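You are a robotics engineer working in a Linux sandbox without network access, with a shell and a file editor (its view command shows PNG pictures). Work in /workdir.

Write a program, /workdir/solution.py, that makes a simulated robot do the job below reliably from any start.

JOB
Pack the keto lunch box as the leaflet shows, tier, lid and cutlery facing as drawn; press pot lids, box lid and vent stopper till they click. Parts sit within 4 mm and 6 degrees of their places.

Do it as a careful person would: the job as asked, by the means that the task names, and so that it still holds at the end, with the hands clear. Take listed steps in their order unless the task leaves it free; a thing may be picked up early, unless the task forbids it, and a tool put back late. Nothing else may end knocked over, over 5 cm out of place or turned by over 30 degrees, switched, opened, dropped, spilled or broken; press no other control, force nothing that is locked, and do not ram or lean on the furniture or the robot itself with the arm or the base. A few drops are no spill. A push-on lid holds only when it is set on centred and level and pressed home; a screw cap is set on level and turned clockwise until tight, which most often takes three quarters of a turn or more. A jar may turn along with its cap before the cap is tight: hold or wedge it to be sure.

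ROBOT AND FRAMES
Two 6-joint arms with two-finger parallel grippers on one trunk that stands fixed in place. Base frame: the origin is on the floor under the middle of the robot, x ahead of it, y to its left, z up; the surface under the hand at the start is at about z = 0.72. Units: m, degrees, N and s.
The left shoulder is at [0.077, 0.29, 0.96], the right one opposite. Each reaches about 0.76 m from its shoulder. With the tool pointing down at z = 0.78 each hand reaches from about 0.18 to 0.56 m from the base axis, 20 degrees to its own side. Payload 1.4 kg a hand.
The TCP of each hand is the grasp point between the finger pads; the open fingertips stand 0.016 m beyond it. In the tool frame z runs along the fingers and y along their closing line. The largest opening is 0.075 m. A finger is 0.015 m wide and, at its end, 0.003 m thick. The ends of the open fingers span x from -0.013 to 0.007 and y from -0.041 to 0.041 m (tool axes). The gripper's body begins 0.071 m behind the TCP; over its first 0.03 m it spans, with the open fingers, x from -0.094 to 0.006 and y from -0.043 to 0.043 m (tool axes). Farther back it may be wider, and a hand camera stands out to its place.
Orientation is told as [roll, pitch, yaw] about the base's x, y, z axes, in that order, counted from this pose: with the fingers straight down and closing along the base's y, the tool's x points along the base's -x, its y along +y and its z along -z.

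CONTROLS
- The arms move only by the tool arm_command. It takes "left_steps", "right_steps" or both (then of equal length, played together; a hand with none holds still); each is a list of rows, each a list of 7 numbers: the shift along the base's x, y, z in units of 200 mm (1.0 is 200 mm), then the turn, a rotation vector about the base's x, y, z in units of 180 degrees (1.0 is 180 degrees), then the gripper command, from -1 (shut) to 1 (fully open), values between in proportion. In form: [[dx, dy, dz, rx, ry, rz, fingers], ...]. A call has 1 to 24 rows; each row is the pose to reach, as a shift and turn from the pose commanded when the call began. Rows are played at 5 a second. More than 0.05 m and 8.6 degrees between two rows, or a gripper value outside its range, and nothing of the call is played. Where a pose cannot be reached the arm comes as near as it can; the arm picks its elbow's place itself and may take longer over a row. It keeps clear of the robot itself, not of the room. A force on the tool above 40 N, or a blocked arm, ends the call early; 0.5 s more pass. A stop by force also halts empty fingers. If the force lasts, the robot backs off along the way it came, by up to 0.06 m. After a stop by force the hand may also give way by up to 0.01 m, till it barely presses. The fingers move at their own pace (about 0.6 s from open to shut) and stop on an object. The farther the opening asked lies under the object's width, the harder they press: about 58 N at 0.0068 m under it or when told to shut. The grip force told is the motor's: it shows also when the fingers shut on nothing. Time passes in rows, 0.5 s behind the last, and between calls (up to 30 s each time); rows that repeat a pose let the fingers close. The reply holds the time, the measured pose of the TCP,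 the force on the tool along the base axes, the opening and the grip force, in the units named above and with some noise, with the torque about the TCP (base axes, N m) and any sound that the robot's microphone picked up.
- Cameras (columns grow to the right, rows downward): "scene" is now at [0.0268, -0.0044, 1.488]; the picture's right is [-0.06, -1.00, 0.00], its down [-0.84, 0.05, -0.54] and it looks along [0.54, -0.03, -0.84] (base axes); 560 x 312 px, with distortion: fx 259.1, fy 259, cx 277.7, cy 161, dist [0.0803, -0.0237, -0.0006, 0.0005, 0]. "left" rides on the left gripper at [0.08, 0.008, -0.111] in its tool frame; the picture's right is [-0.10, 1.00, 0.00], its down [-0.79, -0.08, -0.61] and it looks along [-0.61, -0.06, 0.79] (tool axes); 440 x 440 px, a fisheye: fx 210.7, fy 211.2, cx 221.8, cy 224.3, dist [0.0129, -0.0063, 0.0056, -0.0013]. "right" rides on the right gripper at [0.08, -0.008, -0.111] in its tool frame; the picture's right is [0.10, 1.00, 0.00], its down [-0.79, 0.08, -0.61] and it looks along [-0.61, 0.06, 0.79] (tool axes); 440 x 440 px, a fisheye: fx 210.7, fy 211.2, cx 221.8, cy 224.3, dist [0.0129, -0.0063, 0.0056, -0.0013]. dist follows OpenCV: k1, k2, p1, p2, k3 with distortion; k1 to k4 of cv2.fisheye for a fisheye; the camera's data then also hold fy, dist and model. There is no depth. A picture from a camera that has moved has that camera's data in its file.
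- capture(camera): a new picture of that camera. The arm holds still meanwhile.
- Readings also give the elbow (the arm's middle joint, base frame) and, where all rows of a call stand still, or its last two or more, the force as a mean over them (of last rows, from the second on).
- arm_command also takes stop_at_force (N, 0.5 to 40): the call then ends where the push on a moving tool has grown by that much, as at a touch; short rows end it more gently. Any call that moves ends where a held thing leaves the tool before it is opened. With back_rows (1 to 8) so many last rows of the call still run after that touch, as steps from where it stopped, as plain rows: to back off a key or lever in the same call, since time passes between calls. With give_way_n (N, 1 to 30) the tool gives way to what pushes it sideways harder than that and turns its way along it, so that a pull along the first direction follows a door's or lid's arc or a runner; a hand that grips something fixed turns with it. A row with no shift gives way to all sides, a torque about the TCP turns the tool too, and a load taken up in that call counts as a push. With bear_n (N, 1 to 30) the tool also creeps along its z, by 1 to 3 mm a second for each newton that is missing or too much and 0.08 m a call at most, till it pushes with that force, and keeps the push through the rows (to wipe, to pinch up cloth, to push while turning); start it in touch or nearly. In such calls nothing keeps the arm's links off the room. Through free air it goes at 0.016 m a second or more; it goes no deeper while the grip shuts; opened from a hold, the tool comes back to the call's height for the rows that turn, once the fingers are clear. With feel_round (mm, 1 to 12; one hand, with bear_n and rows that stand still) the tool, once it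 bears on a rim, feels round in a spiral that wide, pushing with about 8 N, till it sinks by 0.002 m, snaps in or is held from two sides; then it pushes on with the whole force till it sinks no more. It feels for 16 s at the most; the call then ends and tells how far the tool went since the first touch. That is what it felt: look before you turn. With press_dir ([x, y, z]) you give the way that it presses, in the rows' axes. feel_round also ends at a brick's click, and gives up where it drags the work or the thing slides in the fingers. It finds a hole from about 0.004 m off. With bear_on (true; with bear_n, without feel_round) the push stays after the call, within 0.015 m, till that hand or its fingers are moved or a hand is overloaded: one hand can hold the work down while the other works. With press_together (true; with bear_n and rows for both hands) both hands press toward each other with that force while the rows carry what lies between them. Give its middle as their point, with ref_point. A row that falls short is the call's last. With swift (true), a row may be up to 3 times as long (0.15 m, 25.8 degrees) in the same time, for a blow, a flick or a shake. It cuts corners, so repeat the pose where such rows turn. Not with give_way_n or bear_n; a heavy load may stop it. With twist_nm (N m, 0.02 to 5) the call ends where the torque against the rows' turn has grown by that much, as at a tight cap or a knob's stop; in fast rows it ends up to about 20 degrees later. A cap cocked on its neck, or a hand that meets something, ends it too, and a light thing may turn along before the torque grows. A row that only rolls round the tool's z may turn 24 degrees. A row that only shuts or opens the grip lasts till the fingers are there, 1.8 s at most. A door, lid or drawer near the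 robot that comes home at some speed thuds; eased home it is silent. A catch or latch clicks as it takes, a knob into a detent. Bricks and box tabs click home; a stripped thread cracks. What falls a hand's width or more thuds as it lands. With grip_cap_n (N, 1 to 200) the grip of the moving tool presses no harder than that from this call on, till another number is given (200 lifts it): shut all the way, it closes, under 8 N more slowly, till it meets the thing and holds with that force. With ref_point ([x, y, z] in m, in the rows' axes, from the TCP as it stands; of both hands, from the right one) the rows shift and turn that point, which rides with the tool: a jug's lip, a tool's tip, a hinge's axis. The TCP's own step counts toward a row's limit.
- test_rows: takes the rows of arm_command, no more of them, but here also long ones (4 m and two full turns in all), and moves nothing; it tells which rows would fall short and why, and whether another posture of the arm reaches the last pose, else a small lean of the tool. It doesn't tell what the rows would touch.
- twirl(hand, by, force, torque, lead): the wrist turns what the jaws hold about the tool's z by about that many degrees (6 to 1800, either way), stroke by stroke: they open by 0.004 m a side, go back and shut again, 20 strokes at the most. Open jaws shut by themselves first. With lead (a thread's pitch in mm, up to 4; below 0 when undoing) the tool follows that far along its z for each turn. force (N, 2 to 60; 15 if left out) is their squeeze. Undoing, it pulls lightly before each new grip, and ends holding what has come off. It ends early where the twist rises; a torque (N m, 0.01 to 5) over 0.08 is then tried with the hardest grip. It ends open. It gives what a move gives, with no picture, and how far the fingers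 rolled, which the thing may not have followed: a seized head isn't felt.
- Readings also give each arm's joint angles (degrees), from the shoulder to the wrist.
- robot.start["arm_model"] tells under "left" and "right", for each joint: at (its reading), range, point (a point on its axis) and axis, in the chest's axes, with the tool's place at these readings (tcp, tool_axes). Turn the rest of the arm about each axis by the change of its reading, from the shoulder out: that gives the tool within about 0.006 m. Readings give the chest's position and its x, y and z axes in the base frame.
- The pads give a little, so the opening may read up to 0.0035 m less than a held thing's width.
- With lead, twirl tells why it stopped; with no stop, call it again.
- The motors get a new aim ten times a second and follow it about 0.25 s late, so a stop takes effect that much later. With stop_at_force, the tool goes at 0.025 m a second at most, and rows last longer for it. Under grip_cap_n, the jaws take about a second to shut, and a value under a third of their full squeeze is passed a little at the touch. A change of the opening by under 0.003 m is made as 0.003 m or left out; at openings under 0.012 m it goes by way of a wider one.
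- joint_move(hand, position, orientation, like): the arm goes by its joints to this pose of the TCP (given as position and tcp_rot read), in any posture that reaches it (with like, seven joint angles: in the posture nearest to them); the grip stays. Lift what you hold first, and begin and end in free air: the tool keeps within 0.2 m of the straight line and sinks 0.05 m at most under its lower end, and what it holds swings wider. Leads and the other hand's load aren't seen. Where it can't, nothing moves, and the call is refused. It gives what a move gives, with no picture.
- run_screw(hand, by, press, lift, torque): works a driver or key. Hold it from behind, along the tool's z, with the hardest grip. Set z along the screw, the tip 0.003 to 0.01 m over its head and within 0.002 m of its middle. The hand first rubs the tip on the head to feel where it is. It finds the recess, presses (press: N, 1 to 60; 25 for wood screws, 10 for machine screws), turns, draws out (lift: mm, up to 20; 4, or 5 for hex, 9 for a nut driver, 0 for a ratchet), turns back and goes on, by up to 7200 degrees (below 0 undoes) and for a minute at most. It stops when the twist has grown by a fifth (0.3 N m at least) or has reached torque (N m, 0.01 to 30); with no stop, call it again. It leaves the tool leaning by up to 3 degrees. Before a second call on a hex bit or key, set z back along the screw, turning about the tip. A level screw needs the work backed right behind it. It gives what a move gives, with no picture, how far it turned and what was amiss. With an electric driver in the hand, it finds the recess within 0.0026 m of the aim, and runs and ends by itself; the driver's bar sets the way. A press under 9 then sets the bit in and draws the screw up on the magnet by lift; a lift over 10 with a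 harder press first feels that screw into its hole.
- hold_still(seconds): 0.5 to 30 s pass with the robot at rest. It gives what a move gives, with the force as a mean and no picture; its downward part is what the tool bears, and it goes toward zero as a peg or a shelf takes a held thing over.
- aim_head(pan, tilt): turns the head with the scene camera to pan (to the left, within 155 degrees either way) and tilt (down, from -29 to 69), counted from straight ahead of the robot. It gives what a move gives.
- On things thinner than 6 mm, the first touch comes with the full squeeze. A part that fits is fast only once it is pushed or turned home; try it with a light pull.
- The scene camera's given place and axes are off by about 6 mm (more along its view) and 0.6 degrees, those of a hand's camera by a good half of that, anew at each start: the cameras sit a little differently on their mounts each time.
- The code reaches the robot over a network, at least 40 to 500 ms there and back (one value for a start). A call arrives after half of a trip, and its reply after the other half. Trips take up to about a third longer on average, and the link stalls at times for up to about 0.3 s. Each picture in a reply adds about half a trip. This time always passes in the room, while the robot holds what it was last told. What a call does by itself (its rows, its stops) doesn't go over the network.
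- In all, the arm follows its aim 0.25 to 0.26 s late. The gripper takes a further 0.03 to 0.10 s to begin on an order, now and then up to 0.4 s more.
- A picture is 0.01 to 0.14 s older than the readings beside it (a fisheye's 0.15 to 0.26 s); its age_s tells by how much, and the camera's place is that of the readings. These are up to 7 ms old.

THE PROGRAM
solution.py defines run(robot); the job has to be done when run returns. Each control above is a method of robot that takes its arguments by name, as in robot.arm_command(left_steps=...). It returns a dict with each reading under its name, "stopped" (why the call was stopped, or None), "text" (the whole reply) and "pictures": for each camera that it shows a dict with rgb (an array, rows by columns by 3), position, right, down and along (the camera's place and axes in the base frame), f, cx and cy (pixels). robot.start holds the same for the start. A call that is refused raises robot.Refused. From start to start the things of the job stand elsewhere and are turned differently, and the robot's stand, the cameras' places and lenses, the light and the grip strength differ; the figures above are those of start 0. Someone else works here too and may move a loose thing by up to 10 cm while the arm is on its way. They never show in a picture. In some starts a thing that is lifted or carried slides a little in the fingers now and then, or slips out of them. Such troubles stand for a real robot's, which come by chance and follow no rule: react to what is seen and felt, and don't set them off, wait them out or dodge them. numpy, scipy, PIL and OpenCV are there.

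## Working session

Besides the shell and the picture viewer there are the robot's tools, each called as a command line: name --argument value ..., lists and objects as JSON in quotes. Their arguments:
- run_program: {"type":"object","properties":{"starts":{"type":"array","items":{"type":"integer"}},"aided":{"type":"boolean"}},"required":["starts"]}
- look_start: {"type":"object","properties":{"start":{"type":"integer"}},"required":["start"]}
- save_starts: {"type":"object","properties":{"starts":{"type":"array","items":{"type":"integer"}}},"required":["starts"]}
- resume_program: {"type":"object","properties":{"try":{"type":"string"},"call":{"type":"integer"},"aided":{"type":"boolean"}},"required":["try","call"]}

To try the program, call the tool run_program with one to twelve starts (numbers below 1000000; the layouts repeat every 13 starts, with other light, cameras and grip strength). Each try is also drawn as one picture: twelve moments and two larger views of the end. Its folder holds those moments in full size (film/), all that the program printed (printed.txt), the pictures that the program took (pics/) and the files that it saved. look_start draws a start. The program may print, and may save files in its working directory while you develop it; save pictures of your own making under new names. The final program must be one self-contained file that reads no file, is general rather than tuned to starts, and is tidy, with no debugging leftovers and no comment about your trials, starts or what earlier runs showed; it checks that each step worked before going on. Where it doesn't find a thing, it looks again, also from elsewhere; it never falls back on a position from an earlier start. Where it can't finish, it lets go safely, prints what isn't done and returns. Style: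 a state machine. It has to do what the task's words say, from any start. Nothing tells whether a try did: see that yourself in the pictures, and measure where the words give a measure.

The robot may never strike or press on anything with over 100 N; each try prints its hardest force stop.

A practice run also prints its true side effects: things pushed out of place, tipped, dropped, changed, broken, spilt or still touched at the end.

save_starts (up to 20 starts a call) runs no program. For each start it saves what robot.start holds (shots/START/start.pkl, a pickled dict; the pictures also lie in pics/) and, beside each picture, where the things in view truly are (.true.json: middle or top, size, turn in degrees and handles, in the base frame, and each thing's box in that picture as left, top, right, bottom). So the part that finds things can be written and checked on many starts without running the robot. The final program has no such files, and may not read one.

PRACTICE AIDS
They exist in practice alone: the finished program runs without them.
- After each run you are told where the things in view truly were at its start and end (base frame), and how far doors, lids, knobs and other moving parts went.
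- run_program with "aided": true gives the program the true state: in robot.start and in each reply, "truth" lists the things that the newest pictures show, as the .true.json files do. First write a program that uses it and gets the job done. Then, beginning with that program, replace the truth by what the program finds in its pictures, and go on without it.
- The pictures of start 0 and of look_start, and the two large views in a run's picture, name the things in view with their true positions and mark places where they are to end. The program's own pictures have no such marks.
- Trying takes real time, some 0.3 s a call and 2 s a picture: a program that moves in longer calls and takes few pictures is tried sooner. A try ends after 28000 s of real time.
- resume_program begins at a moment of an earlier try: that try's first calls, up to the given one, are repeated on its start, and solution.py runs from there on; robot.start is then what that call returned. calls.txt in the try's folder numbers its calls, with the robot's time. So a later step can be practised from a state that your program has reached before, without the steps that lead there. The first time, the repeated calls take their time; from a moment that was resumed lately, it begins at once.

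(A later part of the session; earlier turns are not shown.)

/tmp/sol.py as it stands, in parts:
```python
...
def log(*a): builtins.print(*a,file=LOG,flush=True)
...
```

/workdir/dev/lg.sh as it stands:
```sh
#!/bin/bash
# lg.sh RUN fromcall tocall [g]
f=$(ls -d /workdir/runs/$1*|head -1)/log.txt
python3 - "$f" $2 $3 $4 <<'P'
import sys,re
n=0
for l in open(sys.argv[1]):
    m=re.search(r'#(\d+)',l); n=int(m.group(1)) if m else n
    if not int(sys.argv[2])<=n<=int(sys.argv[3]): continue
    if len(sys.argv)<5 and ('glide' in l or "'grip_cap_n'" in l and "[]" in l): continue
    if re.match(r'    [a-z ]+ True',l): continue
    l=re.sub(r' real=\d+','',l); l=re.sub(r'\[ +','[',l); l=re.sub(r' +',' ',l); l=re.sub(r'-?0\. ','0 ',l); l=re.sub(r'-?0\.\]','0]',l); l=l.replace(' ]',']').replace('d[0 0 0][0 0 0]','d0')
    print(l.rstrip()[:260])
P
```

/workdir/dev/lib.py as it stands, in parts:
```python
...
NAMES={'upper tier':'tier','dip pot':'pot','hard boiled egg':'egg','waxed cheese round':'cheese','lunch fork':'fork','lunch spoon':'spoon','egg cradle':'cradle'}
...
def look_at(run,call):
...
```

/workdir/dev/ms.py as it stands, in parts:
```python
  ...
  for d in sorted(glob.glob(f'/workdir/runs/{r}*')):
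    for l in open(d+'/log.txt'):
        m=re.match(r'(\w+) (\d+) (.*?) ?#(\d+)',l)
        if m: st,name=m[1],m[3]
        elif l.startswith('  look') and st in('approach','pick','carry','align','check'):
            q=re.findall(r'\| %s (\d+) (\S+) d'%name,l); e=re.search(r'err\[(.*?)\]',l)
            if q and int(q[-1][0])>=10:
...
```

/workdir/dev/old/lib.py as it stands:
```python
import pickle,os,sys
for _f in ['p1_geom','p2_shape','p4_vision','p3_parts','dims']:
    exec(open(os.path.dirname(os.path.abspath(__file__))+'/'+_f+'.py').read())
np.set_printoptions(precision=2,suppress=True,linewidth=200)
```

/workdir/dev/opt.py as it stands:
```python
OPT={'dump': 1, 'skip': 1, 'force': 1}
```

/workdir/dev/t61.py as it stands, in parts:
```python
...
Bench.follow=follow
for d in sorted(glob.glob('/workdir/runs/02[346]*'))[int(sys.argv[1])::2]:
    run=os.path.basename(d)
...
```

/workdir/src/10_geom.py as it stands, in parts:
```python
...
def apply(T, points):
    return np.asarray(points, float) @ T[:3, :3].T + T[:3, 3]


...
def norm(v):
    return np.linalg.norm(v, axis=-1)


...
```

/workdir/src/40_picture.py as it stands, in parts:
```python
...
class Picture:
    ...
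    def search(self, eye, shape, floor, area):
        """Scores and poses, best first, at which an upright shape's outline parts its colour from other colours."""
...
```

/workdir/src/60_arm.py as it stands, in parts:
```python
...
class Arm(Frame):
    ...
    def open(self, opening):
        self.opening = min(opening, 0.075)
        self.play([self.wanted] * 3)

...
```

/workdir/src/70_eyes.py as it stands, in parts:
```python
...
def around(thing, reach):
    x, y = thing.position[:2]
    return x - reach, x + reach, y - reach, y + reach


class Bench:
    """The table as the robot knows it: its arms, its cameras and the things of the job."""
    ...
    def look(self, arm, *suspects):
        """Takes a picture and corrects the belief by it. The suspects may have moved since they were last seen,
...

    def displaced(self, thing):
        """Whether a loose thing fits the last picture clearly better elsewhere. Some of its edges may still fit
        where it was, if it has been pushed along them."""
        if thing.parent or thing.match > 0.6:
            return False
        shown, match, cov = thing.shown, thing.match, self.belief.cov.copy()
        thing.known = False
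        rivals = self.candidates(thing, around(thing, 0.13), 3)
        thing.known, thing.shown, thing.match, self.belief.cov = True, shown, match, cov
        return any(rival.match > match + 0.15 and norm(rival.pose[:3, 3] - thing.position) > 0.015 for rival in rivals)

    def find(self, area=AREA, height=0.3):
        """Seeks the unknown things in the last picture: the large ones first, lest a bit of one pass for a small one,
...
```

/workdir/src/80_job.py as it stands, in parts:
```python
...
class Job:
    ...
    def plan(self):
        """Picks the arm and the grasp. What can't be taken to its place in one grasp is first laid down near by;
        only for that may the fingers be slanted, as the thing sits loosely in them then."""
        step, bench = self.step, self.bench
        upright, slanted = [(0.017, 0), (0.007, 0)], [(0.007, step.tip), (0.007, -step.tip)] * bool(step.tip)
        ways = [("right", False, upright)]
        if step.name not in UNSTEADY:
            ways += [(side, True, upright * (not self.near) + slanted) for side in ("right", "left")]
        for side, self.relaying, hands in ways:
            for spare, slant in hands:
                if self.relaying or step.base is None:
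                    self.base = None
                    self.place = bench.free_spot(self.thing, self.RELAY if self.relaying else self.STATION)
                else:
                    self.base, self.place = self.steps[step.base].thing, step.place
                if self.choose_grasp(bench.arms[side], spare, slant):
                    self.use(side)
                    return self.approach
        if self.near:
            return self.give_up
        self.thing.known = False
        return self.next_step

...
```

```bash
cd /workdir/dev && cat > t62.py <<'E'
from lib import *
import re
Bench.capture=lambda s,arm=None:None
for d in sorted(glob.glob('/workdir/runs/02[346]*'))[int(sys.argv[1])::2]:
    run=os.path.basename(d); n=0
    for l in open(d+'/log.txt'):
        m=re.match(r'(\w+) (\d+) (.*?) ?#(\d+)',l)
        if m: st,name=m[1],m[3]
        elif l.startswith('  look') and st in('approach','pick'):
            q=re.findall(r'\| %s (\d+) (\S+) d'%name,l); c=int(re.search(r'#(\d+)',l)[1])
            if q and float(q[-1][1])<.62:
                J,state,truth=look_at(run,c); t=J.thing; b=J.bench
                if t.parent: continue
                t0=time.time(); b.look(J.arm,t); match=t.match; dis=b.displaced(t)
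                def err():
                    p=apply(t.pose,Z*t.shape.high[2]/2); tr=[u for u in truth if NAMES.get(u['name'],u['name'])==t.name]
                    return round(min(norm(p-u['centre']) for u in tr)*1e3) if tr else -1
                e=err(); out=''
                if dis or match<(.35 if st=='approach' else .28):
                    t.known=False; b.find(around(t,.13),3); out=f'-> known {t.known} match {t.match:.2f} err {err()}'
                if out or e>20: print(run,c,st,name,'match %.2f'%match,'err',e,'displaced',dis,out,'%.1fs'%(time.time()-t0),flush=True)
E
(timeout 570 python3 t62.py 0 > /tmp/a0 2>&1 & timeout 570 python3 t62.py 1 > /tmp/a1 2>&1; wait); cat /tmp/a0 /tmp/a1 | sort
```

```text
023_start26 97 pick pot match 0.01 err 76 displaced True -> known True match 0.90 err 5 1.8s
023_start26 99 approach pot match 0.04 err 76 displaced True -> known True match 0.90 err 5 0.9s
023_start33 72 pick ice pack match 0.06 err 59 displaced True -> known True match 0.91 err 5 1.5s
023_start33 74 approach ice pack match 0.06 err 59 displaced True -> known True match 0.91 err 6 1.6s
023_start35 152 pick pot match 0.07 err 82 displaced False -> known False match 0.07 err 82 0.6s
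023_start35 154 approach pot match 0.07 err 82 displaced True -> known True match 0.90 err 11 1.0s
023_start36 278 pick cheese match 0.00 err 88 displaced True -> known True match 0.89 err 11 0.4s
023_start36 280 approach cheese match 0.00 err 88 displaced True -> known True match 0.92 err 12 0.3s
024_start39 322 pick pot lid match 0.01 err -1 displaced True -> known True match 0.93 err -1 0.5s
024_start39 324 approach pot lid match 0.00 err -1 displaced True -> known True match 0.92 err -1 0.6s
024_start40 363 pick pot lid match 0.01 err -1 displaced True -> known True match 0.89 err -1 0.5s
024_start40 365 approach pot lid match 0.00 err -1 displaced True -> known True match 0.92 err -1 1.1s
024_start41 93 pick pot match 0.02 err 70 displaced True -> known True match 0.92 err 7 0.7s
024_start41 95 approach pot match 0.04 err 70 displaced True -> known True match 0.91 err 7 0.7s
024_start44 445 approach divider match 0.03 err 97 displaced False -> known False match 0.03 err 97 1.0s
024_start45 39 approach box match 0.38 err -1 displaced True -> known True match 0.43 err -1 6.3s
024_start45 41 pick box match 0.27 err -1 displaced False -> known False match 0.38 err -1 6.5s
024_start45 43 approach box match 0.19 err -1 displaced False -> known False match 0.20 err -1 6.5s
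024_start45 53 approach box match 0.25 err -1 displaced False -> known False match 0.30 err -1 4.4s
024_start48 72 pick ice pack match 0.06 err 61 displaced True -> known True match 0.92 err 9 0.9s
024_start48 74 approach ice pack match 0.04 err 61 displaced True -> known True match 0.92 err 9 1.2s
024_start49 275 pick pot lid match 0.00 err -1 displaced True -> known True match 0.92 err -1 0.3s
024_start49 277 approach pot lid match 0.00 err -1 displaced True -> known True match 0.93 err -1 0.4s
026_start50 113 approach ice pack match 0.37 err 72 displaced True -> known True match 0.92 err 7 1.4s
026_start50 115 pick ice pack match 0.05 err 72 displaced True -> known True match 0.88 err 6 1.0s
026_start50 118 approach ice pack match 0.39 err 66 displaced True -> known True match 0.92 err 9 1.1s
026_start50 120 pick ice pack match 0.38 err 66 displaced True -> known True match 0.92 err 9 0.9s
026_start50 166 approach ice pack match 0.37 err 49 displaced False  0.9s
026_start50 169 pick ice pack match 0.26 err 49 displaced True -> known True match 0.47 err 62 0.8s
026_start50 171 approach ice pack match 0.41 err 47 displaced False  0.5s
026_start50 173 pick ice pack match 0.08 err 47 displaced True -> known True match 0.47 err 51 0.7s
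026_start50 175 approach ice pack match 0.38 err 46 displaced False  0.6s
026_start50 178 pick ice pack match 0.01 err 51 displaced False -> known False match 0.24 err 51 0.8s
026_start50 180 approach ice pack match 0.44 err 50 displaced False  0.8s
026_start50 183 pick ice pack match 0.08 err 49 displaced False -> known True match 0.75 err 51 1.1s
026_start50 185 approach ice pack match 0.38 err 49 displaced False  1.0s
026_start50 187 pick ice pack match 0.01 err 46 displaced False -> known False match 0.42 err 46 0.8s
026_start50 189 approach ice pack match 0.38 err 46 displaced False  0.7s
026_start50 341 pick cheese match 0.01 err 11 displaced False -> known False match 0.01 err 11 0.5s
026_start50 345 pick cheese match 0.00 err 10 displaced False -> known False match 0.00 err 10 0.3s
026_start50 347 approach cheese match 0.30 err 9 displaced False -> known False match 0.30 err 9 0.5s
026_start50 69 pick ice pack match 0.38 err 77 displaced True -> known True match 0.92 err 8 0.9s
026_start50 72 approach ice pack match 0.36 err 72 displaced True -> known True match 0.91 err 5 1.1s
026_start50 74 pick ice pack match 0.24 err 72 displaced True -> known True match 0.87 err 7 0.8s
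026_start50 77 approach ice pack match 0.39 err 69 displaced True -> known True match 0.92 err 8 0.8s
026_start50 79 pick ice pack match 0.38 err 67 displaced True -> known True match 0.91 err 8 1.1s
026_start50 872 approach tier match 0.04 err 735 displaced False -> known False match 0.07 err 735 2.0s
026_start51 854 pick lid match 0.16 err -1 displaced True -> known True match 0.86 err -1 2.5s
026_start51 856 approach lid match 0.28 err -1 displaced True -> known True match 0.92 err -1 3.5s
026_start55 104 approach ice pack match 0.40 err 84 displaced True -> known True match 0.88 err 14 0.6s
026_start55 106 pick ice pack match 0.39 err 71 displaced True -> known True match 0.85 err 15 0.6s
026_start55 108 approach ice pack match 0.43 err 71 displaced True -> known True match 0.87 err 14 0.6s
026_start55 110 pick ice pack match 0.36 err 71 displaced True -> known True match 0.86 err 15 0.7s
026_start55 142 approach ice pack match 0.37 err 95 displaced True -> known True match 0.89 err 15 0.7s
026_start55 144 pick ice pack match 0.40 err 82 displaced True -> known True match 0.89 err 15 0.6s
026_start55 146 approach ice pack match 0.43 err 82 displaced True -> known True match 0.87 err 15 0.6s
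026_start55 148 pick ice pack match 0.37 err 82 displaced True -> known True match 0.90 err 19 0.6s
026_start55 67 pick ice pack match 0.05 err 65 displaced True -> known True match 0.88 err 13 0.8s
026_start55 69 approach ice pack match 0.44 err 69 displaced True -> known True match 0.86 err 12 0.8s
026_start55 71 approach ice pack match 0.38 err 69 displaced True -> known True match 0.84 err 12 0.7s
026_start55 74 pick ice pack match 0.36 err 71 displaced True -> known True match 0.74 err 14 0.6s
026_start59 462 approach divider match 0.37 err 28 displaced False  0.5s
026_start59 465 pick divider match 0.39 err 28 displaced False  0.5s
026_start59 473 approach divider match 0.38 err 28 displaced False  0.5s
026_start59 475 pick divider match 0.38 err 28 displaced False  0.4s
026_start59 482 approach divider match 0.38 err 28 displaced False  0.6s
026_start59 484 pick divider match 0.40 err 28 displaced False  0.7s
026_start59 491 approach divider match 0.40 err 28 displaced False  0.7s
026_start59 493 pick divider match 0.39 err 29 displaced False  0.5s
026_start59 500 approach divider match 0.39 err 29 displaced False  0.4s
026_start59 502 pick divider match 0.38 err 29 displaced False  0.5s
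026_start59 509 approach divider match 0.41 err 29 displaced False  0.5s
026_start59 511 pick divider match 0.38 err 29 displaced False  0.6s
026_start59 518 approach divider match 0.41 err 29 displaced False  0.6s
026_start59 520 pick divider match 0.39 err 29 displaced False  0.7s
026_start59 527 approach divider match 0.40 err 29 displaced False  0.6s
026_start59 530 pick divider match 0.39 err 29 displaced False  0.7s
026_start59 537 approach divider match 0.41 err 29 displaced False  0.7s
026_start59 539 pick divider match 0.40 err 29 displaced False  0.7s
026_start59 548 approach divider match 0.40 err 29 displaced False  0.6s
026_start59 550 pick divider match 0.38 err 29 displaced False  0.6s
026_start59 557 approach divider match 0.40 err 29 displaced False  0.4s
026_start59 559 pick divider match 0.40 err 29 displaced False  0.4s
026_start60 479 approach divider match 0.43 err 44 displaced False  0.7s
026_start60 482 pick divider match 0.52 err 44 displaced False  0.7s
026_start60 490 approach divider match 0.04 err 44 displaced True -> known True match 0.46 err 58 1.0s
026_start60 492 approach divider match 0.35 err 58 displaced False -> known False match 0.32 err 58 0.9s
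026_start60 641 pick blueberry cup match 0.09 err 72 displaced True -> known True match 0.84 err 6 0.6s
026_start60 643 approach blueberry cup match 0.04 err 72 displaced True -> known True match 0.81 err 7 0.6s
```

```bash
cd /workdir && dev/lg.sh 026_start55 214 262 | cut -c1-260; dev/lg.sh 026_start53 15 40 | cut -c1-260;  dev/lg.sh 026_start53 312 330 | cut -c1-260;  dev/lg.sh 026_start53 708 728 | cut -c1-260
```

```text
 look #214 cam[0.8 -0.1 0] | box 120 0.75 d[0.2 0.2 0.1][0 0 0] | cradle 102 0.78 d0 | ice pack 89 0.16 d[0 -0.1 0][0 0 0] | err[47.7 -6.6 -41.6] tilt 0.2/40 | off[0.6 2.1 0][0 0 0.1] lift 0.7 Fz -0.7 w 56.2
 errors 1:0.10 2:0.55
 truth [0.285, -0.455, 0.776] [0.724, 0.828] 96.0 40
next_step 2 ice pack #214 t=681
plan 2 ice pack #214 t=681
 grasp right lean 8 yaw -2 -> -2 [333.1 -460.1 750.4] [335.5 -462.3 748.6]
approach 2 ice pack #214 t=681
 look #216 cam[1. 1.3 -0.1] | ice pack 76 0.14 d0 | err[47.9 -6.7 -41.5] tilt 0.3/40
next_step 2 ice pack #216 t=686
seek 2 ice pack #216 t=686
 look #218 cam[0.7 0.1 0.2]
 look #220 cam[0.3 0.1 0]
 look #222 cam[0.5 0 0.1]
next_step 2 ice pack #222 t=700
plan 2 ice pack #222 t=700
 grasp right lean -31 yaw 10 -> -2 [280.5 -471. 806.2] [306. -461.5 748.8]
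approach 2 ice pack #222 t=700
 look #224 cam[0.9 0.8 -0.2] | ice pack 94 0.89 d[-0.4 0.4 0.2][-0.1 0 0] | err[8.6 -11.6 1.1] tilt 40.1/40
pick 2 ice pack #224 t=720
 look #226 cam[0.4 0.1 0.1] | ice pack 94 0.82 d[-0.4 0.1 0.1][0 0 -0.1] | err[8.6 -12. 1.1] tilt 40.0/40
 look #230 cam[0.4 -0.1 0] | err[9.2 -13.3 0.9] tilt 40.1/40
carry 2 ice pack #231 t=744
 look #233 cam[0.5 0 0.3] | ice pack 75 0.88 d[0.4 0 -2.9][2.5 -0.7 0.9] | err[10.1 -12.5 1.3] tilt 40.4/42 | off[20.9 71.5 126.7][39.8 -6.2 9.6] lift 172.6 Fz -0.5 w 50.0
 look #235 cam[0.7 0.2 -0.2] | box 126 0.82 d[-9.1 -20.6 0][-0.1 -0.1 5.3] | ice pack 74 0.89 d[0 -0.1 -0.2][0.1 -0.7 0.1] | err[10.2 -12.7 -0.2] tilt 7.6/4 | off[-7.2 -9.5 92.3][1.5 7.2 -4.4] lift 91.1 Fz -2.1 w 50.0
align 2 ice pack #237 t=761
 look #240 cam[0.5 0.4 -0.1] | box 111 0.87 d[-0.1 -0.2 0.3][0.1 -0.2 0] | ice pack 44 0.75 d[0.1 0 -0.2][0 -0.3 0] | err[9. -12.6 0] tilt 8.7/5 | off[-0.6 -0.7 10.8][0.1 8.3 -0.3] lift 8.0 Fz -1.9 w 50.0
lower 2 ice pack #240 t=772
 #241 {} ["right hand out of reach, approached as far as the arm can: row 12 (row 12: the arm would meet the robot's body; short by 0.006 m and 1.0 degrees)"] w 0.05 g 47.5 F [-2.5, 0.4, 0.7]
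recover 2 ice pack #241 t=776
carry 2 ice pack #244 t=784
 look #246 cam[0.2 0.2 -0.3] | ice pack 74 0.90 d[0 0 0][0.1 -0.4 0] | err[10.6 -11.9 0.2] tilt 11.0/8 | off[-1.8 -5. 98.1][5.2 9.2 -0.4] lift 101.0 Fz -3.1 w 50.0
 look #248 cam[0.7 0.2 0.2] | box 145 0.80 d[0.2 0.3 0][0 0 0] | ice pack 74 0.90 d[0 0 -0.1][0 -0.3 0] | err[10.3 -13.2 0.7] tilt 9.4/6 | off[-0.4 -0.1 97.6][0.8 9. -0.2] lift 95.4 Fz -1.1 w 50.0
align 2 ice pack #249 t=793
 look #251 cam[0 -0.5 0.1] | box 111 0.88 d[0.2 0.1 0.1][0.1 -0.1 0] | ice pack 44 0.80 d[0 0 -0.1][0 -0.2 0] | err[10.5 -13.5 0.1] tilt 9.1/6 | off[-1. 0.5 12.8][0 8.7 -0.4] lift 9.7 Fz -0.9 w 50.0
lower 2 ice pack #251 t=798
 #252 {} ["right hand out of reach, approached as far as the arm can: row 12 (row 12: the arm would meet the robot's body; short by 0.006 m and 1.0 degrees)"] w 0.0497 g 47.8 F [-2.6, 0.1, 0.6]
recover 2 ice pack #252 t=802
carry 2 ice pack #255 t=810
 look #257 cam[0.7 0 0] | ice pack 74 0.89 d[0 0 -0.1][0 -0.3 0] | err[11. -12.9 0.1] tilt 11.5/9 | off[-5.7 -7.9 99.8][4.4 10.1 -1.1] lift 102.1 Fz -3.3 w 49.7
 look #259 cam[0.6 0 0.3] | box 141 0.80 d[0.2 0.1 0][0 0 0] | ice pack 73 0.90 d[0 0 0][0 -0.2 0] | err[11. -13.3 0.7] tilt 9.5/7 | off[-1.1 1.4 95.5][0.8 9.1 -0.4] lift 93.2 Fz -0.7 w 49.7
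align 2 ice pack #260 t=819
 look #15 cam[-0.8 0.4 -0.5]
next_step 0 #15 t=67
plan 0 box #15 t=67
 grasp right lean 24 yaw 0 -> 0 [601.1 -174.2 763.8] [332.8 -501.3 763.9]
approach 0 box #15 t=67
 look #17 cam[-1. 1.1 -1.6] | box 166 0.76 d[0.1 0.1 0.1][0 0 0]
pick 0 box #17 t=72
 look #19 cam[0.3 -1.2 -0.3] | box 152 0.83 d[-0.1 -0.1 0][0 0 0]
 look #24 cam[0.1 0 -0.5]
carry 0 box #25 t=105
 #26 {} ['stopped in row 4 (right hand): the held thing left the tool; the commanded pose is now the measured one'] w 0.0 g 43.4 F [-0.3, -1.5, -3.1]
recover 0 box #26 t=107
lost 0 box #29 t=115
withdraw 0 box #29 t=115
next_step 0 box #32 t=124
seek 0 box #32 t=124
 look #34 cam[0.1 -0.5 -0.4]
 look #36 cam[0.2 1.9 -0.6]
 look #39 cam[0.7 -0.5 -0.5]
next_step 0 box #39 t=149
plan 0 box #39 t=149
 grasp right lean 20 yaw 0 -> 0 [586.7 -181.7 764.5] [333.5 -501.3 764.1]
approach 0 box #39 t=149
 look #312 cam[0 0.2 -0.8] | err[-5.9 -1.4 -1.2] tilt 0.4/0
carry 8 cheese #313 t=1088
 look #317 cam[0.8 1. 1.9] | cheese 37 0.35 d0 | err[-6.3 18.6 78.8] tilt 1.5/0 | off[-350.4 178. 64.7][-1.3 0.8 119.8] lift 64.0 Fz -2.6 w 39.8
 #318 {} ['stopped in row 1 (right hand): the held thing left the tool; the commanded pose is now the measured one'] w 0.0 g 42.7 F [-0.5, 0.1, -0.2]
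recover 8 cheese #318 t=1092
lost 8 cheese #321 t=1101
withdraw 8 cheese #321 t=1101
next_step 8 cheese #324 t=1110
seek 8 cheese #324 t=1110
 look #326 cam[0 -0.7 -0.2]
next_step 8 cheese #326 t=1112
plan 8 cheese #326 t=1112
 grasp right lean 28 yaw 10 -> -100 [620.4 -262.3 752.] [295.6 -454.2 765.]
approach 8 cheese #326 t=1112
 look #328 cam[0.1 0.5 -0.1] | cheese 56 0.91 d[0.6 -0.4 -0.9][0 0 0] | err[-7. -1.1 1.5] tilt 0.0/0
pick 8 cheese #328 t=1120
 look #710 cam[0.2 0.4 0.1]
carry 17 lid #711 t=2446
 #712 {} ['stopped in row 5 (left hand): the held thing left the tool; the commanded pose is now the measured one'] w 0.0032 g 0.1 F [1.2, 0.9, 1.0]
recover 17 lid #712 t=2448
lost 17 lid #715 t=2457
withdraw 17 lid #715 t=2457
next_step 17 lid #718 t=2465
seek 17 lid #718 t=2465
 look #720 cam[-0.1 -0.2 0.2]
 look #722 cam[0.3 0.8 0.4]
 look #724 cam[-0.2 -0.4 -0.1]
next_step 17 lid #724 t=2487
plan 17 lid #724 t=2487
 grasp left lean 12 yaw -8 -> -90 [548.3 392.3 754.5] [262. 40.1 747.2]
approach 17 lid #724 t=2487
 look #726 cam[-0.7 0.8 0.1] | lid 152 0.91 d[1.3 -2.6 0.4][-0.3 -0.1 -0.3]
pick 17 lid #726 t=2522
 look #728 cam[-0.2 -0.2 -0.3] | lid 118 0.91 d[0.2 0.1 0.3][0.1 0 0]
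```

```bash
cd /workdir && wc -l src/*.py && cat dev/build.sh && cat dev/mk.py
```

```text
   97 src/10_geom.py
  195 src/20_shape.py
   77 src/30_parts.py
  149 src/40_picture.py
  214 src/50_belief.py
  277 src/60_arm.py
   61 src/65_steps.py
  226 src/70_eyes.py
  481 src/80_job.py
 1777 total
#!/bin/bash
# build.sh [extra dev files]
cd /workdir
for f in ${SRC:-src}/[0-9]*.py; do cat $f; echo; echo; done > /tmp/sol.py
for f in "$@"; do cat dev/$f; echo; done >> /tmp/sol.py
python3 - <<'P'
s=open('/tmp/sol.py').read().rstrip()+'\n'
compile(s,'s','exec'); open('/workdir/solution.py','w').write(s)
P
# mk.py [key=value ...]  sets={start:[steps]}  resume=run:call
import sys,pickle,base64,glob,os
O={}
for a in sys.argv[1:]:
    k,v=a.split('=',1)
    if k=='sets': O[k]={tuple(pickle.load(open(f'/workdir/shots/{s}/start.pkl','rb'))['left_position']):l for s,l in eval(v).items()}
    elif k=='resume':
        r,c=v.split(':'); O[k]=base64.b64encode(open(glob.glob(f'/workdir/runs/{r}*')[0]+f'/s{int(c):04d}.pkl','rb').read()).decode(); O['call']=int(c)
    else: O[k]=eval(v)
open('/workdir/dev/opt.py','w').write('OPT='+repr(O)+'\n'); os.system('/workdir/dev/build.sh hook.py opt.py')
```

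```bash
cd /workdir && cat src/80_job.py
```

```text
# ---------------------------------------------------------------- the job

class Job:
    """The state machine. Each state is a method that returns the next state."""
    STATION = np.array([0.335, -0.38])  # where the right arm packs the box with ease
    RELAY = np.array([0.31, 0.04])  # where both arms reach
    PARKS = dict(left=pose([0.25, 0.47, 0.98], tool(0)), right=pose([0.25, -0.5, 0.98], tool(0)))
    VIEWS = [("left", pose([0.5, 0.38, 0.93], tool(10, 12))), ("left", pose([0.48, 0.15, 0.92], tool(-35, 12))),
             ("right", pose([0.51, -0.47, 0.92], tool(-20, 15))), ("right", pose([0.5, -0.28, 0.9], tool(25, 12))),
             ("right", pose([0.47, -0.08, 0.92], tool(20, 15)))]

    def __init__(self, robot):
        self.steps = leaflet()
        self.bench = Bench(robot, [step.name for step in self.steps])
        self.arm = self.bench.arms["right"]
        self.attempts = self.stops = 0
        self.step = self.thing = self.base = self.place = self.grasp = self.spare = self.slant = self.origin = None
        self.relaying = False

    # ---- poses

    @property
    def goal(self):
        return self.base.pose @ self.place if self.base else self.place

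    @property
    def root(self):
        """The box, on which the base rides."""
        return self.steps[0].thing

    @property
    def entry(self):
        return 0.02 if self.relaying else self.step.entry

    @property
    def clicks(self):
        """Whether the thing is to be pressed home where it is going."""
        return self.step.click and not self.relaying

    @property
    def snug(self):
        """Whether the thing is going into a seat or a holder, and not onto a bare top."""
        return self.base is not None or self.thing.name in UNSTEADY

    @property
    def taking(self):
        """The tool's pose for the grasp."""
        return self.thing.levelled(apply(self.grasp, PINCH)) @ self.grasp @ self.slant

    @property
    def upward(self):
        """The steepest way along the finger pads, in the pose for the grasp."""
        across = self.taking[:3, 1]
        return unit(Z - across[2] * across)

    @property
    def near(self):
        """Whether the thing is about in its place already."""
        step = self.step
        return step.base is not None and self.thing.parent is self.steps[step.base].thing and error(step) < 3

    @property
    def held(self):
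        return self.thing is not None and self.thing.held

    @property
    def proud(self):
        """How high the thing stands above where it is to be set down."""
        return (self.thing.pose - self.setting(self.goal))[2, 3]

    @property
    def caught(self):
        """Whether the thing rests on the rim of its seat."""
        limit = 5.2 * MM if self.step.click else max(3 * MM, 0.14 * self.entry)
        return self.snug and self.thing.lift(self.setting(self.goal)) > limit

    @property
    def gripping(self):
        """Whether the fingers rest on something as wide as the thing."""
        return self.arm.width > 1.2 * MM and abs(self.arm.width - GRIPS[self.thing.name].width) < 7 * MM

    @property
    def secure(self):
        """Whether the thing is in the hand and, unless it is only to be laid down, was seen there."""
        return self.gripping and (self.thing.seen or self.base is None)

    def setting(self, goal, height=0.0):
        """The pose in which the thing is brought down on a goal, that high above it."""
        if self.relaying or not self.step.tip:
            return shifted(goal, height * Z)
        outward = np.sign(dot(goal[:3, 0], self.base.pose[:3, 0]))
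        edge = outward * self.thing.shape.low[0] * X
        tipped = pose(edge + outward * MM * X, rot(-outward * self.step.tip * DEG * Y)) @ pose(-edge)
        return shifted(goal @ tipped, (height - 0.7 * MM) * Z)

    def carrying(self, T):
        """The tool's pose that brings the held thing to this pose."""
        return T @ inv(self.thing.local)

    def raised(self, T):
        """The pose straight above at which hand and load pass over everything."""
        points = np.vstack(hand_points(self.arm.opening))
        margin = 0.025
        if self.held:
            points = np.vstack([points, apply(self.thing.local, self.thing.shape.corners)])
            margin += 0.04 * (self.thing.name == "box")
        lowest = apply(T, points)[:, 2].min()
        return shifted(T, max(0, self.bench.top() + margin - lowest) * Z)

    def travel(self, T):
        self.arm.move(self.raised(self.arm.pose), self.raised(T), T)

    def use(self, side):
        if self.arm.side != side:
            self.travel(self.PARKS[self.arm.side])
            self.arm = self.bench.arms[side]

    def watch(self, *suspects):
        self.bench.look(self.arm, *([self.root] if self.base else []), *suspects, self.thing)

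    def inspect(self, point, turn):
        """Brings the hand's camera steeply over a point, from a side that is turned so far off the arm's own."""
        way = point - self.arm.pivots[0]
        heading = np.arctan2(way[1], way[0]) / DEG + turn
        lean = np.interp(norm(way[:2]), [0.35, 0.6], [0, 25])
        self.travel(self.raised(pose(point + rot(heading * DEG * Z) @ [0.015, 0, 0], tool(heading, lean))))

    # ---- choosing a grasp

    def merit(self, arm, T, hand, own, push):
        """How well the arm reaches a pose of the tool, and pushes there, with room round the hand; None where it
        doesn't."""
        fingers, body = hand
        points = apply(T, np.vstack(hand))
        room = min(self.bench.room(points, [self.thing]), self.thing.shape.gap(apply(inv(own) @ T, body)),
                   apply(T, body)[:, 2].min() - TABLE - 0.012, apply(T, fingers)[:, 2].min() - TABLE + 0.004)
        joints = arm.posture(T) if room > -0.5 * MM else None
        if joints is None or arm.posture(shifted(T, 0.06 * Z)) is None:
            return None
        leeway = min(arm.leeway(joints), arm.leeway(joints + arm.strain(joints, -push * Z, own[:3, 3])))
        if leeway < 0.012:
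            return None
        spare = min(np.minimum(joints - arm.limits[:, 0], arm.limits[:, 1] - joints).min() / DEG, leeway / 0.002 - 2)
        return (6 * np.tanh(room / (1.5 * MM)) + 8 * np.tanh(room / (6 * MM)) + 4 * np.tanh(spare / 7)
                - abs(joints[5]) - 2 * abs(joints[4] - np.pi / 2))

    def best_turn(self, arm, T, grasp, spare, setting=np.array, push=0):
        """The merit of the best among the turns that leave a thing at this pose looking the same, and that turn."""
        hand, options = hand_points(GRIPS[self.thing.name].width, spare), []
        for turn in range(0, 360, self.thing.shape.period or 10):
            own = setting(T @ pose(yaw=turn))
            merit = self.merit(arm, own @ grasp, hand, own, push)
            if merit is not None:
                options.append((merit, turn))
        return max(options, default=None)

    def choose_grasp(self, arm, spare, slant):
        """Settles on the grasp that suits best both where the thing is, with the fingers open by that much to
        spare and slanted so far aside, and where it goes. What is to be pressed is held upright, as a leaning tool
        slides off."""
        hold, options = GRIPS[self.thing.name], []
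        slant = pose(PINCH - 2 * MM * Z * bool(slant), rot(slant * DEG * X)) @ pose(-PINCH)
        leans, liked, push = (range(-8, 9, 4), -4, PUSHES[-1]) if self.clicks else (range(-8, 57, 4), 4, 0)
        for x, y, heading in hold.spots:
            for lean in leans:
                pinch = np.array([x * MM, y * MM, hold.height])
                grasp = pose(pinch, tool(heading, lean)) @ pose(-PINCH)
                pick = self.best_turn(arm, self.thing.levelled(pinch), grasp @ slant, spare)
                put = pick and self.best_turn(arm, self.goal, grasp, hold.release - hold.width, self.setting, push)
                if put:
                    cost = abs(lean - liked) / 6 + np.hypot(x, y) / 8
                    options.append((pick[0] + put[0] - cost, pose(yaw=pick[1]) @ grasp, put[1] - pick[1]))
        if options:
            _, self.grasp, turn = max(options, key=lambda option: option[0])
            self.place, self.spare, self.slant = self.place @ pose(yaw=turn), spare, slant
        return bool(options)

    # ---- states

    def survey(self):
        """Finds the things with the head's camera, and gauges both arms on them."""
        bench = self.bench
        for side, arm in bench.arms.items():
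            arm.move(self.PARKS[side])
        bench.capture()
        bench.find()
        for side, view in self.VIEWS:
            self.use(side)
            self.travel(view)
            bench.look(self.arm)
            bench.find()
        return self.next_step

    def next_step(self):
        self.step = step = next((step for step in self.steps if not step.done), None)
        if step is None:
            return self.finish
        if step.thing is None:
            taken = [other.thing for other in self.steps]
            free = [thing for thing in self.bench.things if thing.name == step.name and thing not in taken]
            step.thing = min(free, key=lambda thing: (not thing.known, norm(thing.position[:2] - self.STATION)))
        self.thing = step.thing
        step.tries += 1
        if step.tries > 12 or (step.placings >= 3 and self.near):
            return self.give_up
        return self.plan if self.thing.known else self.seek

    def seek(self):
        """Looks for the step's thing round the place where it last was, and then all over the table."""
        bench, thing, views = self.bench, self.thing, []
        for turn in (0, -50, 50) if thing.position.any() else ():
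            self.use("left" if thing.position[1] > 0.1 else "right")
            self.inspect(np.r_[thing.position[:2], TABLE + 0.09 + thing.shape.reach], turn)
            bench.look(self.arm)
            if thing.shape.small:
                bench.find(around(thing, 0.2), 5)
            if thing.known:
                return self.next_step
            views.append(bench.view(thing))
        bench.retrieve(thing, views)
        if thing.known:
            return self.next_step
        self.travel(self.PARKS[self.arm.side])
        bench.look(None)
        bench.find(height=5)
        for side, view in self.VIEWS[::-1]:
            if not thing.known:
                self.use(side)
                self.travel(view)
                bench.look(self.arm)
                bench.find(height=5)
        self.step.tries += 3 * (not thing.known)
        return self.next_step

    def plan(self):
        """Picks the arm and the grasp. What can't be taken to its place in one grasp is first laid down near by;
        only for that may the fingers be slanted, as the thing sits loosely in them then."""
        step, bench = self.step, self.bench
        upright, slanted = [(0.017, 0), (0.007, 0)], [(0.007, step.tip), (0.007, -step.tip)] * bool(step.tip)
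        ways = [("right", False, upright)]
        if step.name not in UNSTEADY:
            ways += [(side, True, upright * (not self.near) + slanted) for side in ("right", "left")]
        for side, self.relaying, hands in ways:
            for spare, slant in hands:
                if self.relaying or step.base is None:
                    self.base = None
                    self.place = bench.free_spot(self.thing, self.RELAY if self.relaying else self.STATION)
                else:
                    self.base, self.place = self.steps[step.base].thing, step.place
                if self.choose_grasp(bench.arms[side], spare, slant):
                    self.use(side)
                    return self.approach
        if self.near:
            return self.give_up
        self.thing.known = False
        return self.next_step

    def as_planned(self, planned, within):
        """Whether the pose for the grasp is still about the planned one, and within reach."""
        moved = untwist(inv(planned) @ self.taking)
        return norm(moved[:3]) < within and norm(moved[3:]) < 8 * DEG and self.arm.posture(self.taking) is not None

    def approach(self):
        """Hovers over the thing and makes sure of its pose."""
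        arm, thing, bench, planned = self.arm, self.thing, self.bench, self.taking
        arm.opening = 0.075
        self.travel(self.raised(planned))
        bench.look(arm, thing)
        thing.known = thing.seen and not bench.displaced(thing)
        if thing.known:
            bench.face(thing)
        bench.find(around(thing, 0.13), 3)
        return self.pick if thing.known and self.as_planned(planned, 0.012) else self.next_step

    def pick(self):
        arm, thing, bench, planned = self.arm, self.thing, self.bench, self.taking
        hold = GRIPS[thing.name]
        arm.opening = min(0.075, hold.width + self.spare)
        arm.ease(shifted(planned, (thing.shape.high[2] - hold.height + 0.012) * self.upward), 3 * MM, 2)
        bench.look(arm, thing)
        if thing.match < 0.28 or bench.displaced(thing) or not self.as_planned(planned, 8 * MM):
            return self.next_step
        arm.ease(self.taking, 1.7 * MM, 5)
        if norm(arm.miss(self.taking)[:3]) > 9 * MM:
            return self.withdraw
        self.origin, self.attempts, arm.clicked = thing.levelled(apply(self.grasp, PINCH)), 0, False
        reseating = self.near and not self.relaying
        arm.shut(hold.force, hold.width)
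        if not self.gripping:
            return self.withdraw
        thing.clamp(arm, self.grasp)
        bench.look(arm)
        arm.glide(shifted(arm.pose, 0.025 * Z), 10, 0.6)
        return self.retry if reseating else self.carry

    def carry(self):
        arm, thing, bench = self.arm, self.thing, self.bench
        arm.move(self.raised(arm.pose))
        bench.look(arm, thing)
        if not self.secure:
            return self.lost
        hover = self.raised(self.carrying(self.setting(self.goal)))
        if thing.shape.reach > 0.1 and self.base:
            hover = hover @ pose(np.copysign(0.06, thing.local[1, 3]) * Y)
        self.travel(hover)
        self.watch()
        if not self.secure:
            return self.lost
        arm.ease(self.raised(self.carrying(self.setting(self.goal, self.entry))), 3 * MM, 2)
        return self.align

    def align(self):
        """Brings the thing just above its place."""
        arm = self.arm
        within = 1.1 * MM if self.snug else 5 * MM
        for _ in range(4):
            arm.ease(self.carrying(self.setting(self.goal, self.entry)), within)
            self.watch()
            if not self.secure:
                return self.lost
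            if norm(arm.miss(self.carrying(self.setting(self.goal, self.entry)))[:2]) < 1.2 * within:
                break
        return self.lower

    def descend(self):
        """Lets the thing down in stages, as far as it goes."""
        arm, thing = self.arm, self.thing
        for height in np.arange(self.proud - 0.012, 0.008, -0.012):
            arm.glide(self.carrying(self.setting(self.goal, height)), 12, 0.8)
            if self.proud > height + 6 * MM:
                return
        fine = self.snug and thing.shape.reach < 0.1 and not self.clicks
        arm.land(self.carrying(self.setting(self.goal)), 0 if self.clicks else 1.5, thing.position,
                 1.2 * MM if fine else np.inf)

    def lower(self):
        """Brings the thing down into its seat, and starts anew where it catches on something."""
        self.attempts += 1
        self.descend()
        self.watch()
        if self.caught:
            self.arm.rub(self.carrying(self.setting(self.goal, self.proud)), 2, self.thing.position, 5 * MM)
            self.descend()
            self.watch()
        if self.caught and not self.arm.clicked:
            if self.attempts < (2 if self.clicks else 4):
                return self.retry
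            if not (self.clicks or self.step.placings):
                self.step.placings += 1
                return self.lost
        return self.press if self.clicks else self.release

    def retry(self):
        """Lifts the thing clear of its seat, and has the other hand see from the side how it sits in the fingers."""
        self.arm.glide(shifted(self.arm.pose, (self.entry - self.proud) * Z), 10, 0.6)
        if self.attempts == 1:
            other = self.bench.arms["left"]
            other.move(pose(self.root.position + [0.02, 0.26, 0.19], tool(-80, 35)))
            self.bench.look(other, self.root, self.thing)
            other.move(self.PARKS["left"])
        return self.align

    def press(self):
        """Presses the thing home, harder and harder till it clicks."""
        arm = self.arm
        for force in PUSHES:
            if not arm.clicked:
                arm.press(self.carrying(self.goal), force, self.goal[:3, 3])
                self.watch()
        arm.relax()
        return self.release if arm.clicked or self.attempts >= 2 else self.retry

    def release(self):
        self.arm.relax()
        self.thing.unclamp(self.base)
        if self.base:
            self.root.loosen(self.root.variance(0.5, 0, 0, 0.3))
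        self.withdraw()
        return self.check

    def withdraw(self):
        """Opens the fingers, as wide as there is room for, and draws them up."""
        arm = self.arm
        least = max(arm.width + 0.005, GRIPS[self.thing.name].release)
        roomy = [width for width in least + np.arange(0, 11, 2) * MM
                 if self.bench.room(apply(arm.pose, hand_points(width)[0]), [self.thing]) > 4 * MM]
        arm.open(max(roomy, default=least))
        arm.glide(shifted(arm.pose, 0.03 * Z), 12, 0.6)
        arm.move(self.raised(arm.pose))
        return self.next_step

    def check(self):
        """Looks from several sides whether the thing sits in its place, and the loose parts still in theirs."""
        thing, step, clicked = self.thing, self.step, self.clicks and self.arm.clicked
        if clicked:
            thing.put(self.base, self.place, spread(0.7, 0.7, 0.5, 0.5))
        else:
            thing.settle(self.place[2, 3], thing.name in TIPPING)
        loose = [other for other in self.steps if other.done and other.name in SLIDING and other.placings < 3]
        self.watch()
        seen = thing.seen
        for turn in (-50, 50) if self.base else ():
            self.inspect(thing.position, turn)
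            self.watch(*[other.thing for other in loose])
            seen |= thing.seen
            if thing.seen and max(map(error, [step] + loose)) < 0.5:
                break
        thing.props = []
        for other in loose:
            other.done = error(other) < 1
        if not self.relaying:
            step.placings += 1
            fits = step.base is None or error(step) < min(1, 0.65 + 0.15 * step.placings)
            step.done = clicked if step.click else seen and fits
        return self.next_step

    def lost(self):
        """Lays a thing back that sits badly in the fingers, or gives up one that has left them."""
        if self.gripping:
            self.relaying, self.base, self.place, self.attempts = True, None, self.origin, 1
            return self.carry
        self.thing.unclamp(None)
        self.thing.known = False
        return self.withdraw

    def recover(self):
        """Gets clear after a move that was stopped, and takes the step up again."""
        arm = self.arm
        self.stops += 1
        if self.stops > 12:
            return self.finish
        if not self.held:
            arm.open(max(arm.opening, arm.width + 0.008))
        arm.move(shifted(arm.pose, 0.03 * Z), pace=0.015)
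        arm.move(self.raised(arm.pose))
        arm.glide(arm.pose)
        arm.stay()
        if self.held:
            return self.carry if self.gripping else self.lost
        return self.next_step if self.step else self.survey

    def give_up(self):
        """Goes on if the thing is at least about in its place, and ends the job if it isn't."""
        if not (self.thing.known and self.near):
            return self.finish
        print("may not be home:", self.step.name)
        self.step.done, self.step.placings = True, 3
        return self.next_step

    def finish(self):
        left = [step.name for step in self.steps if not step.done]
        if left:
            print("not done:", ", ".join(left))
        return self.put_back if self.held else self.park

    def put_back(self):
        self.travel(self.carrying(shifted(self.origin, 0.015 * Z)))
        self.arm.glide(self.carrying(self.origin))
        return self.let_go

    def let_go(self):
        self.thing.unclamp(None)
        self.withdraw()
        return self.park

    def park(self):
        self.travel(self.PARKS[self.arm.side])

    def advance(self, state):
        """Runs a state and gives the next one."""
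        try:
            return state()
        except (Stopped, self.bench.robot.Refused):
            return {self.put_back: self.let_go, self.let_go: self.park, self.park: None}.get(state, self.recover)


def run(robot):
    job = Job(robot)
    state = job.survey
    while state:
        state = job.advance(state)
```

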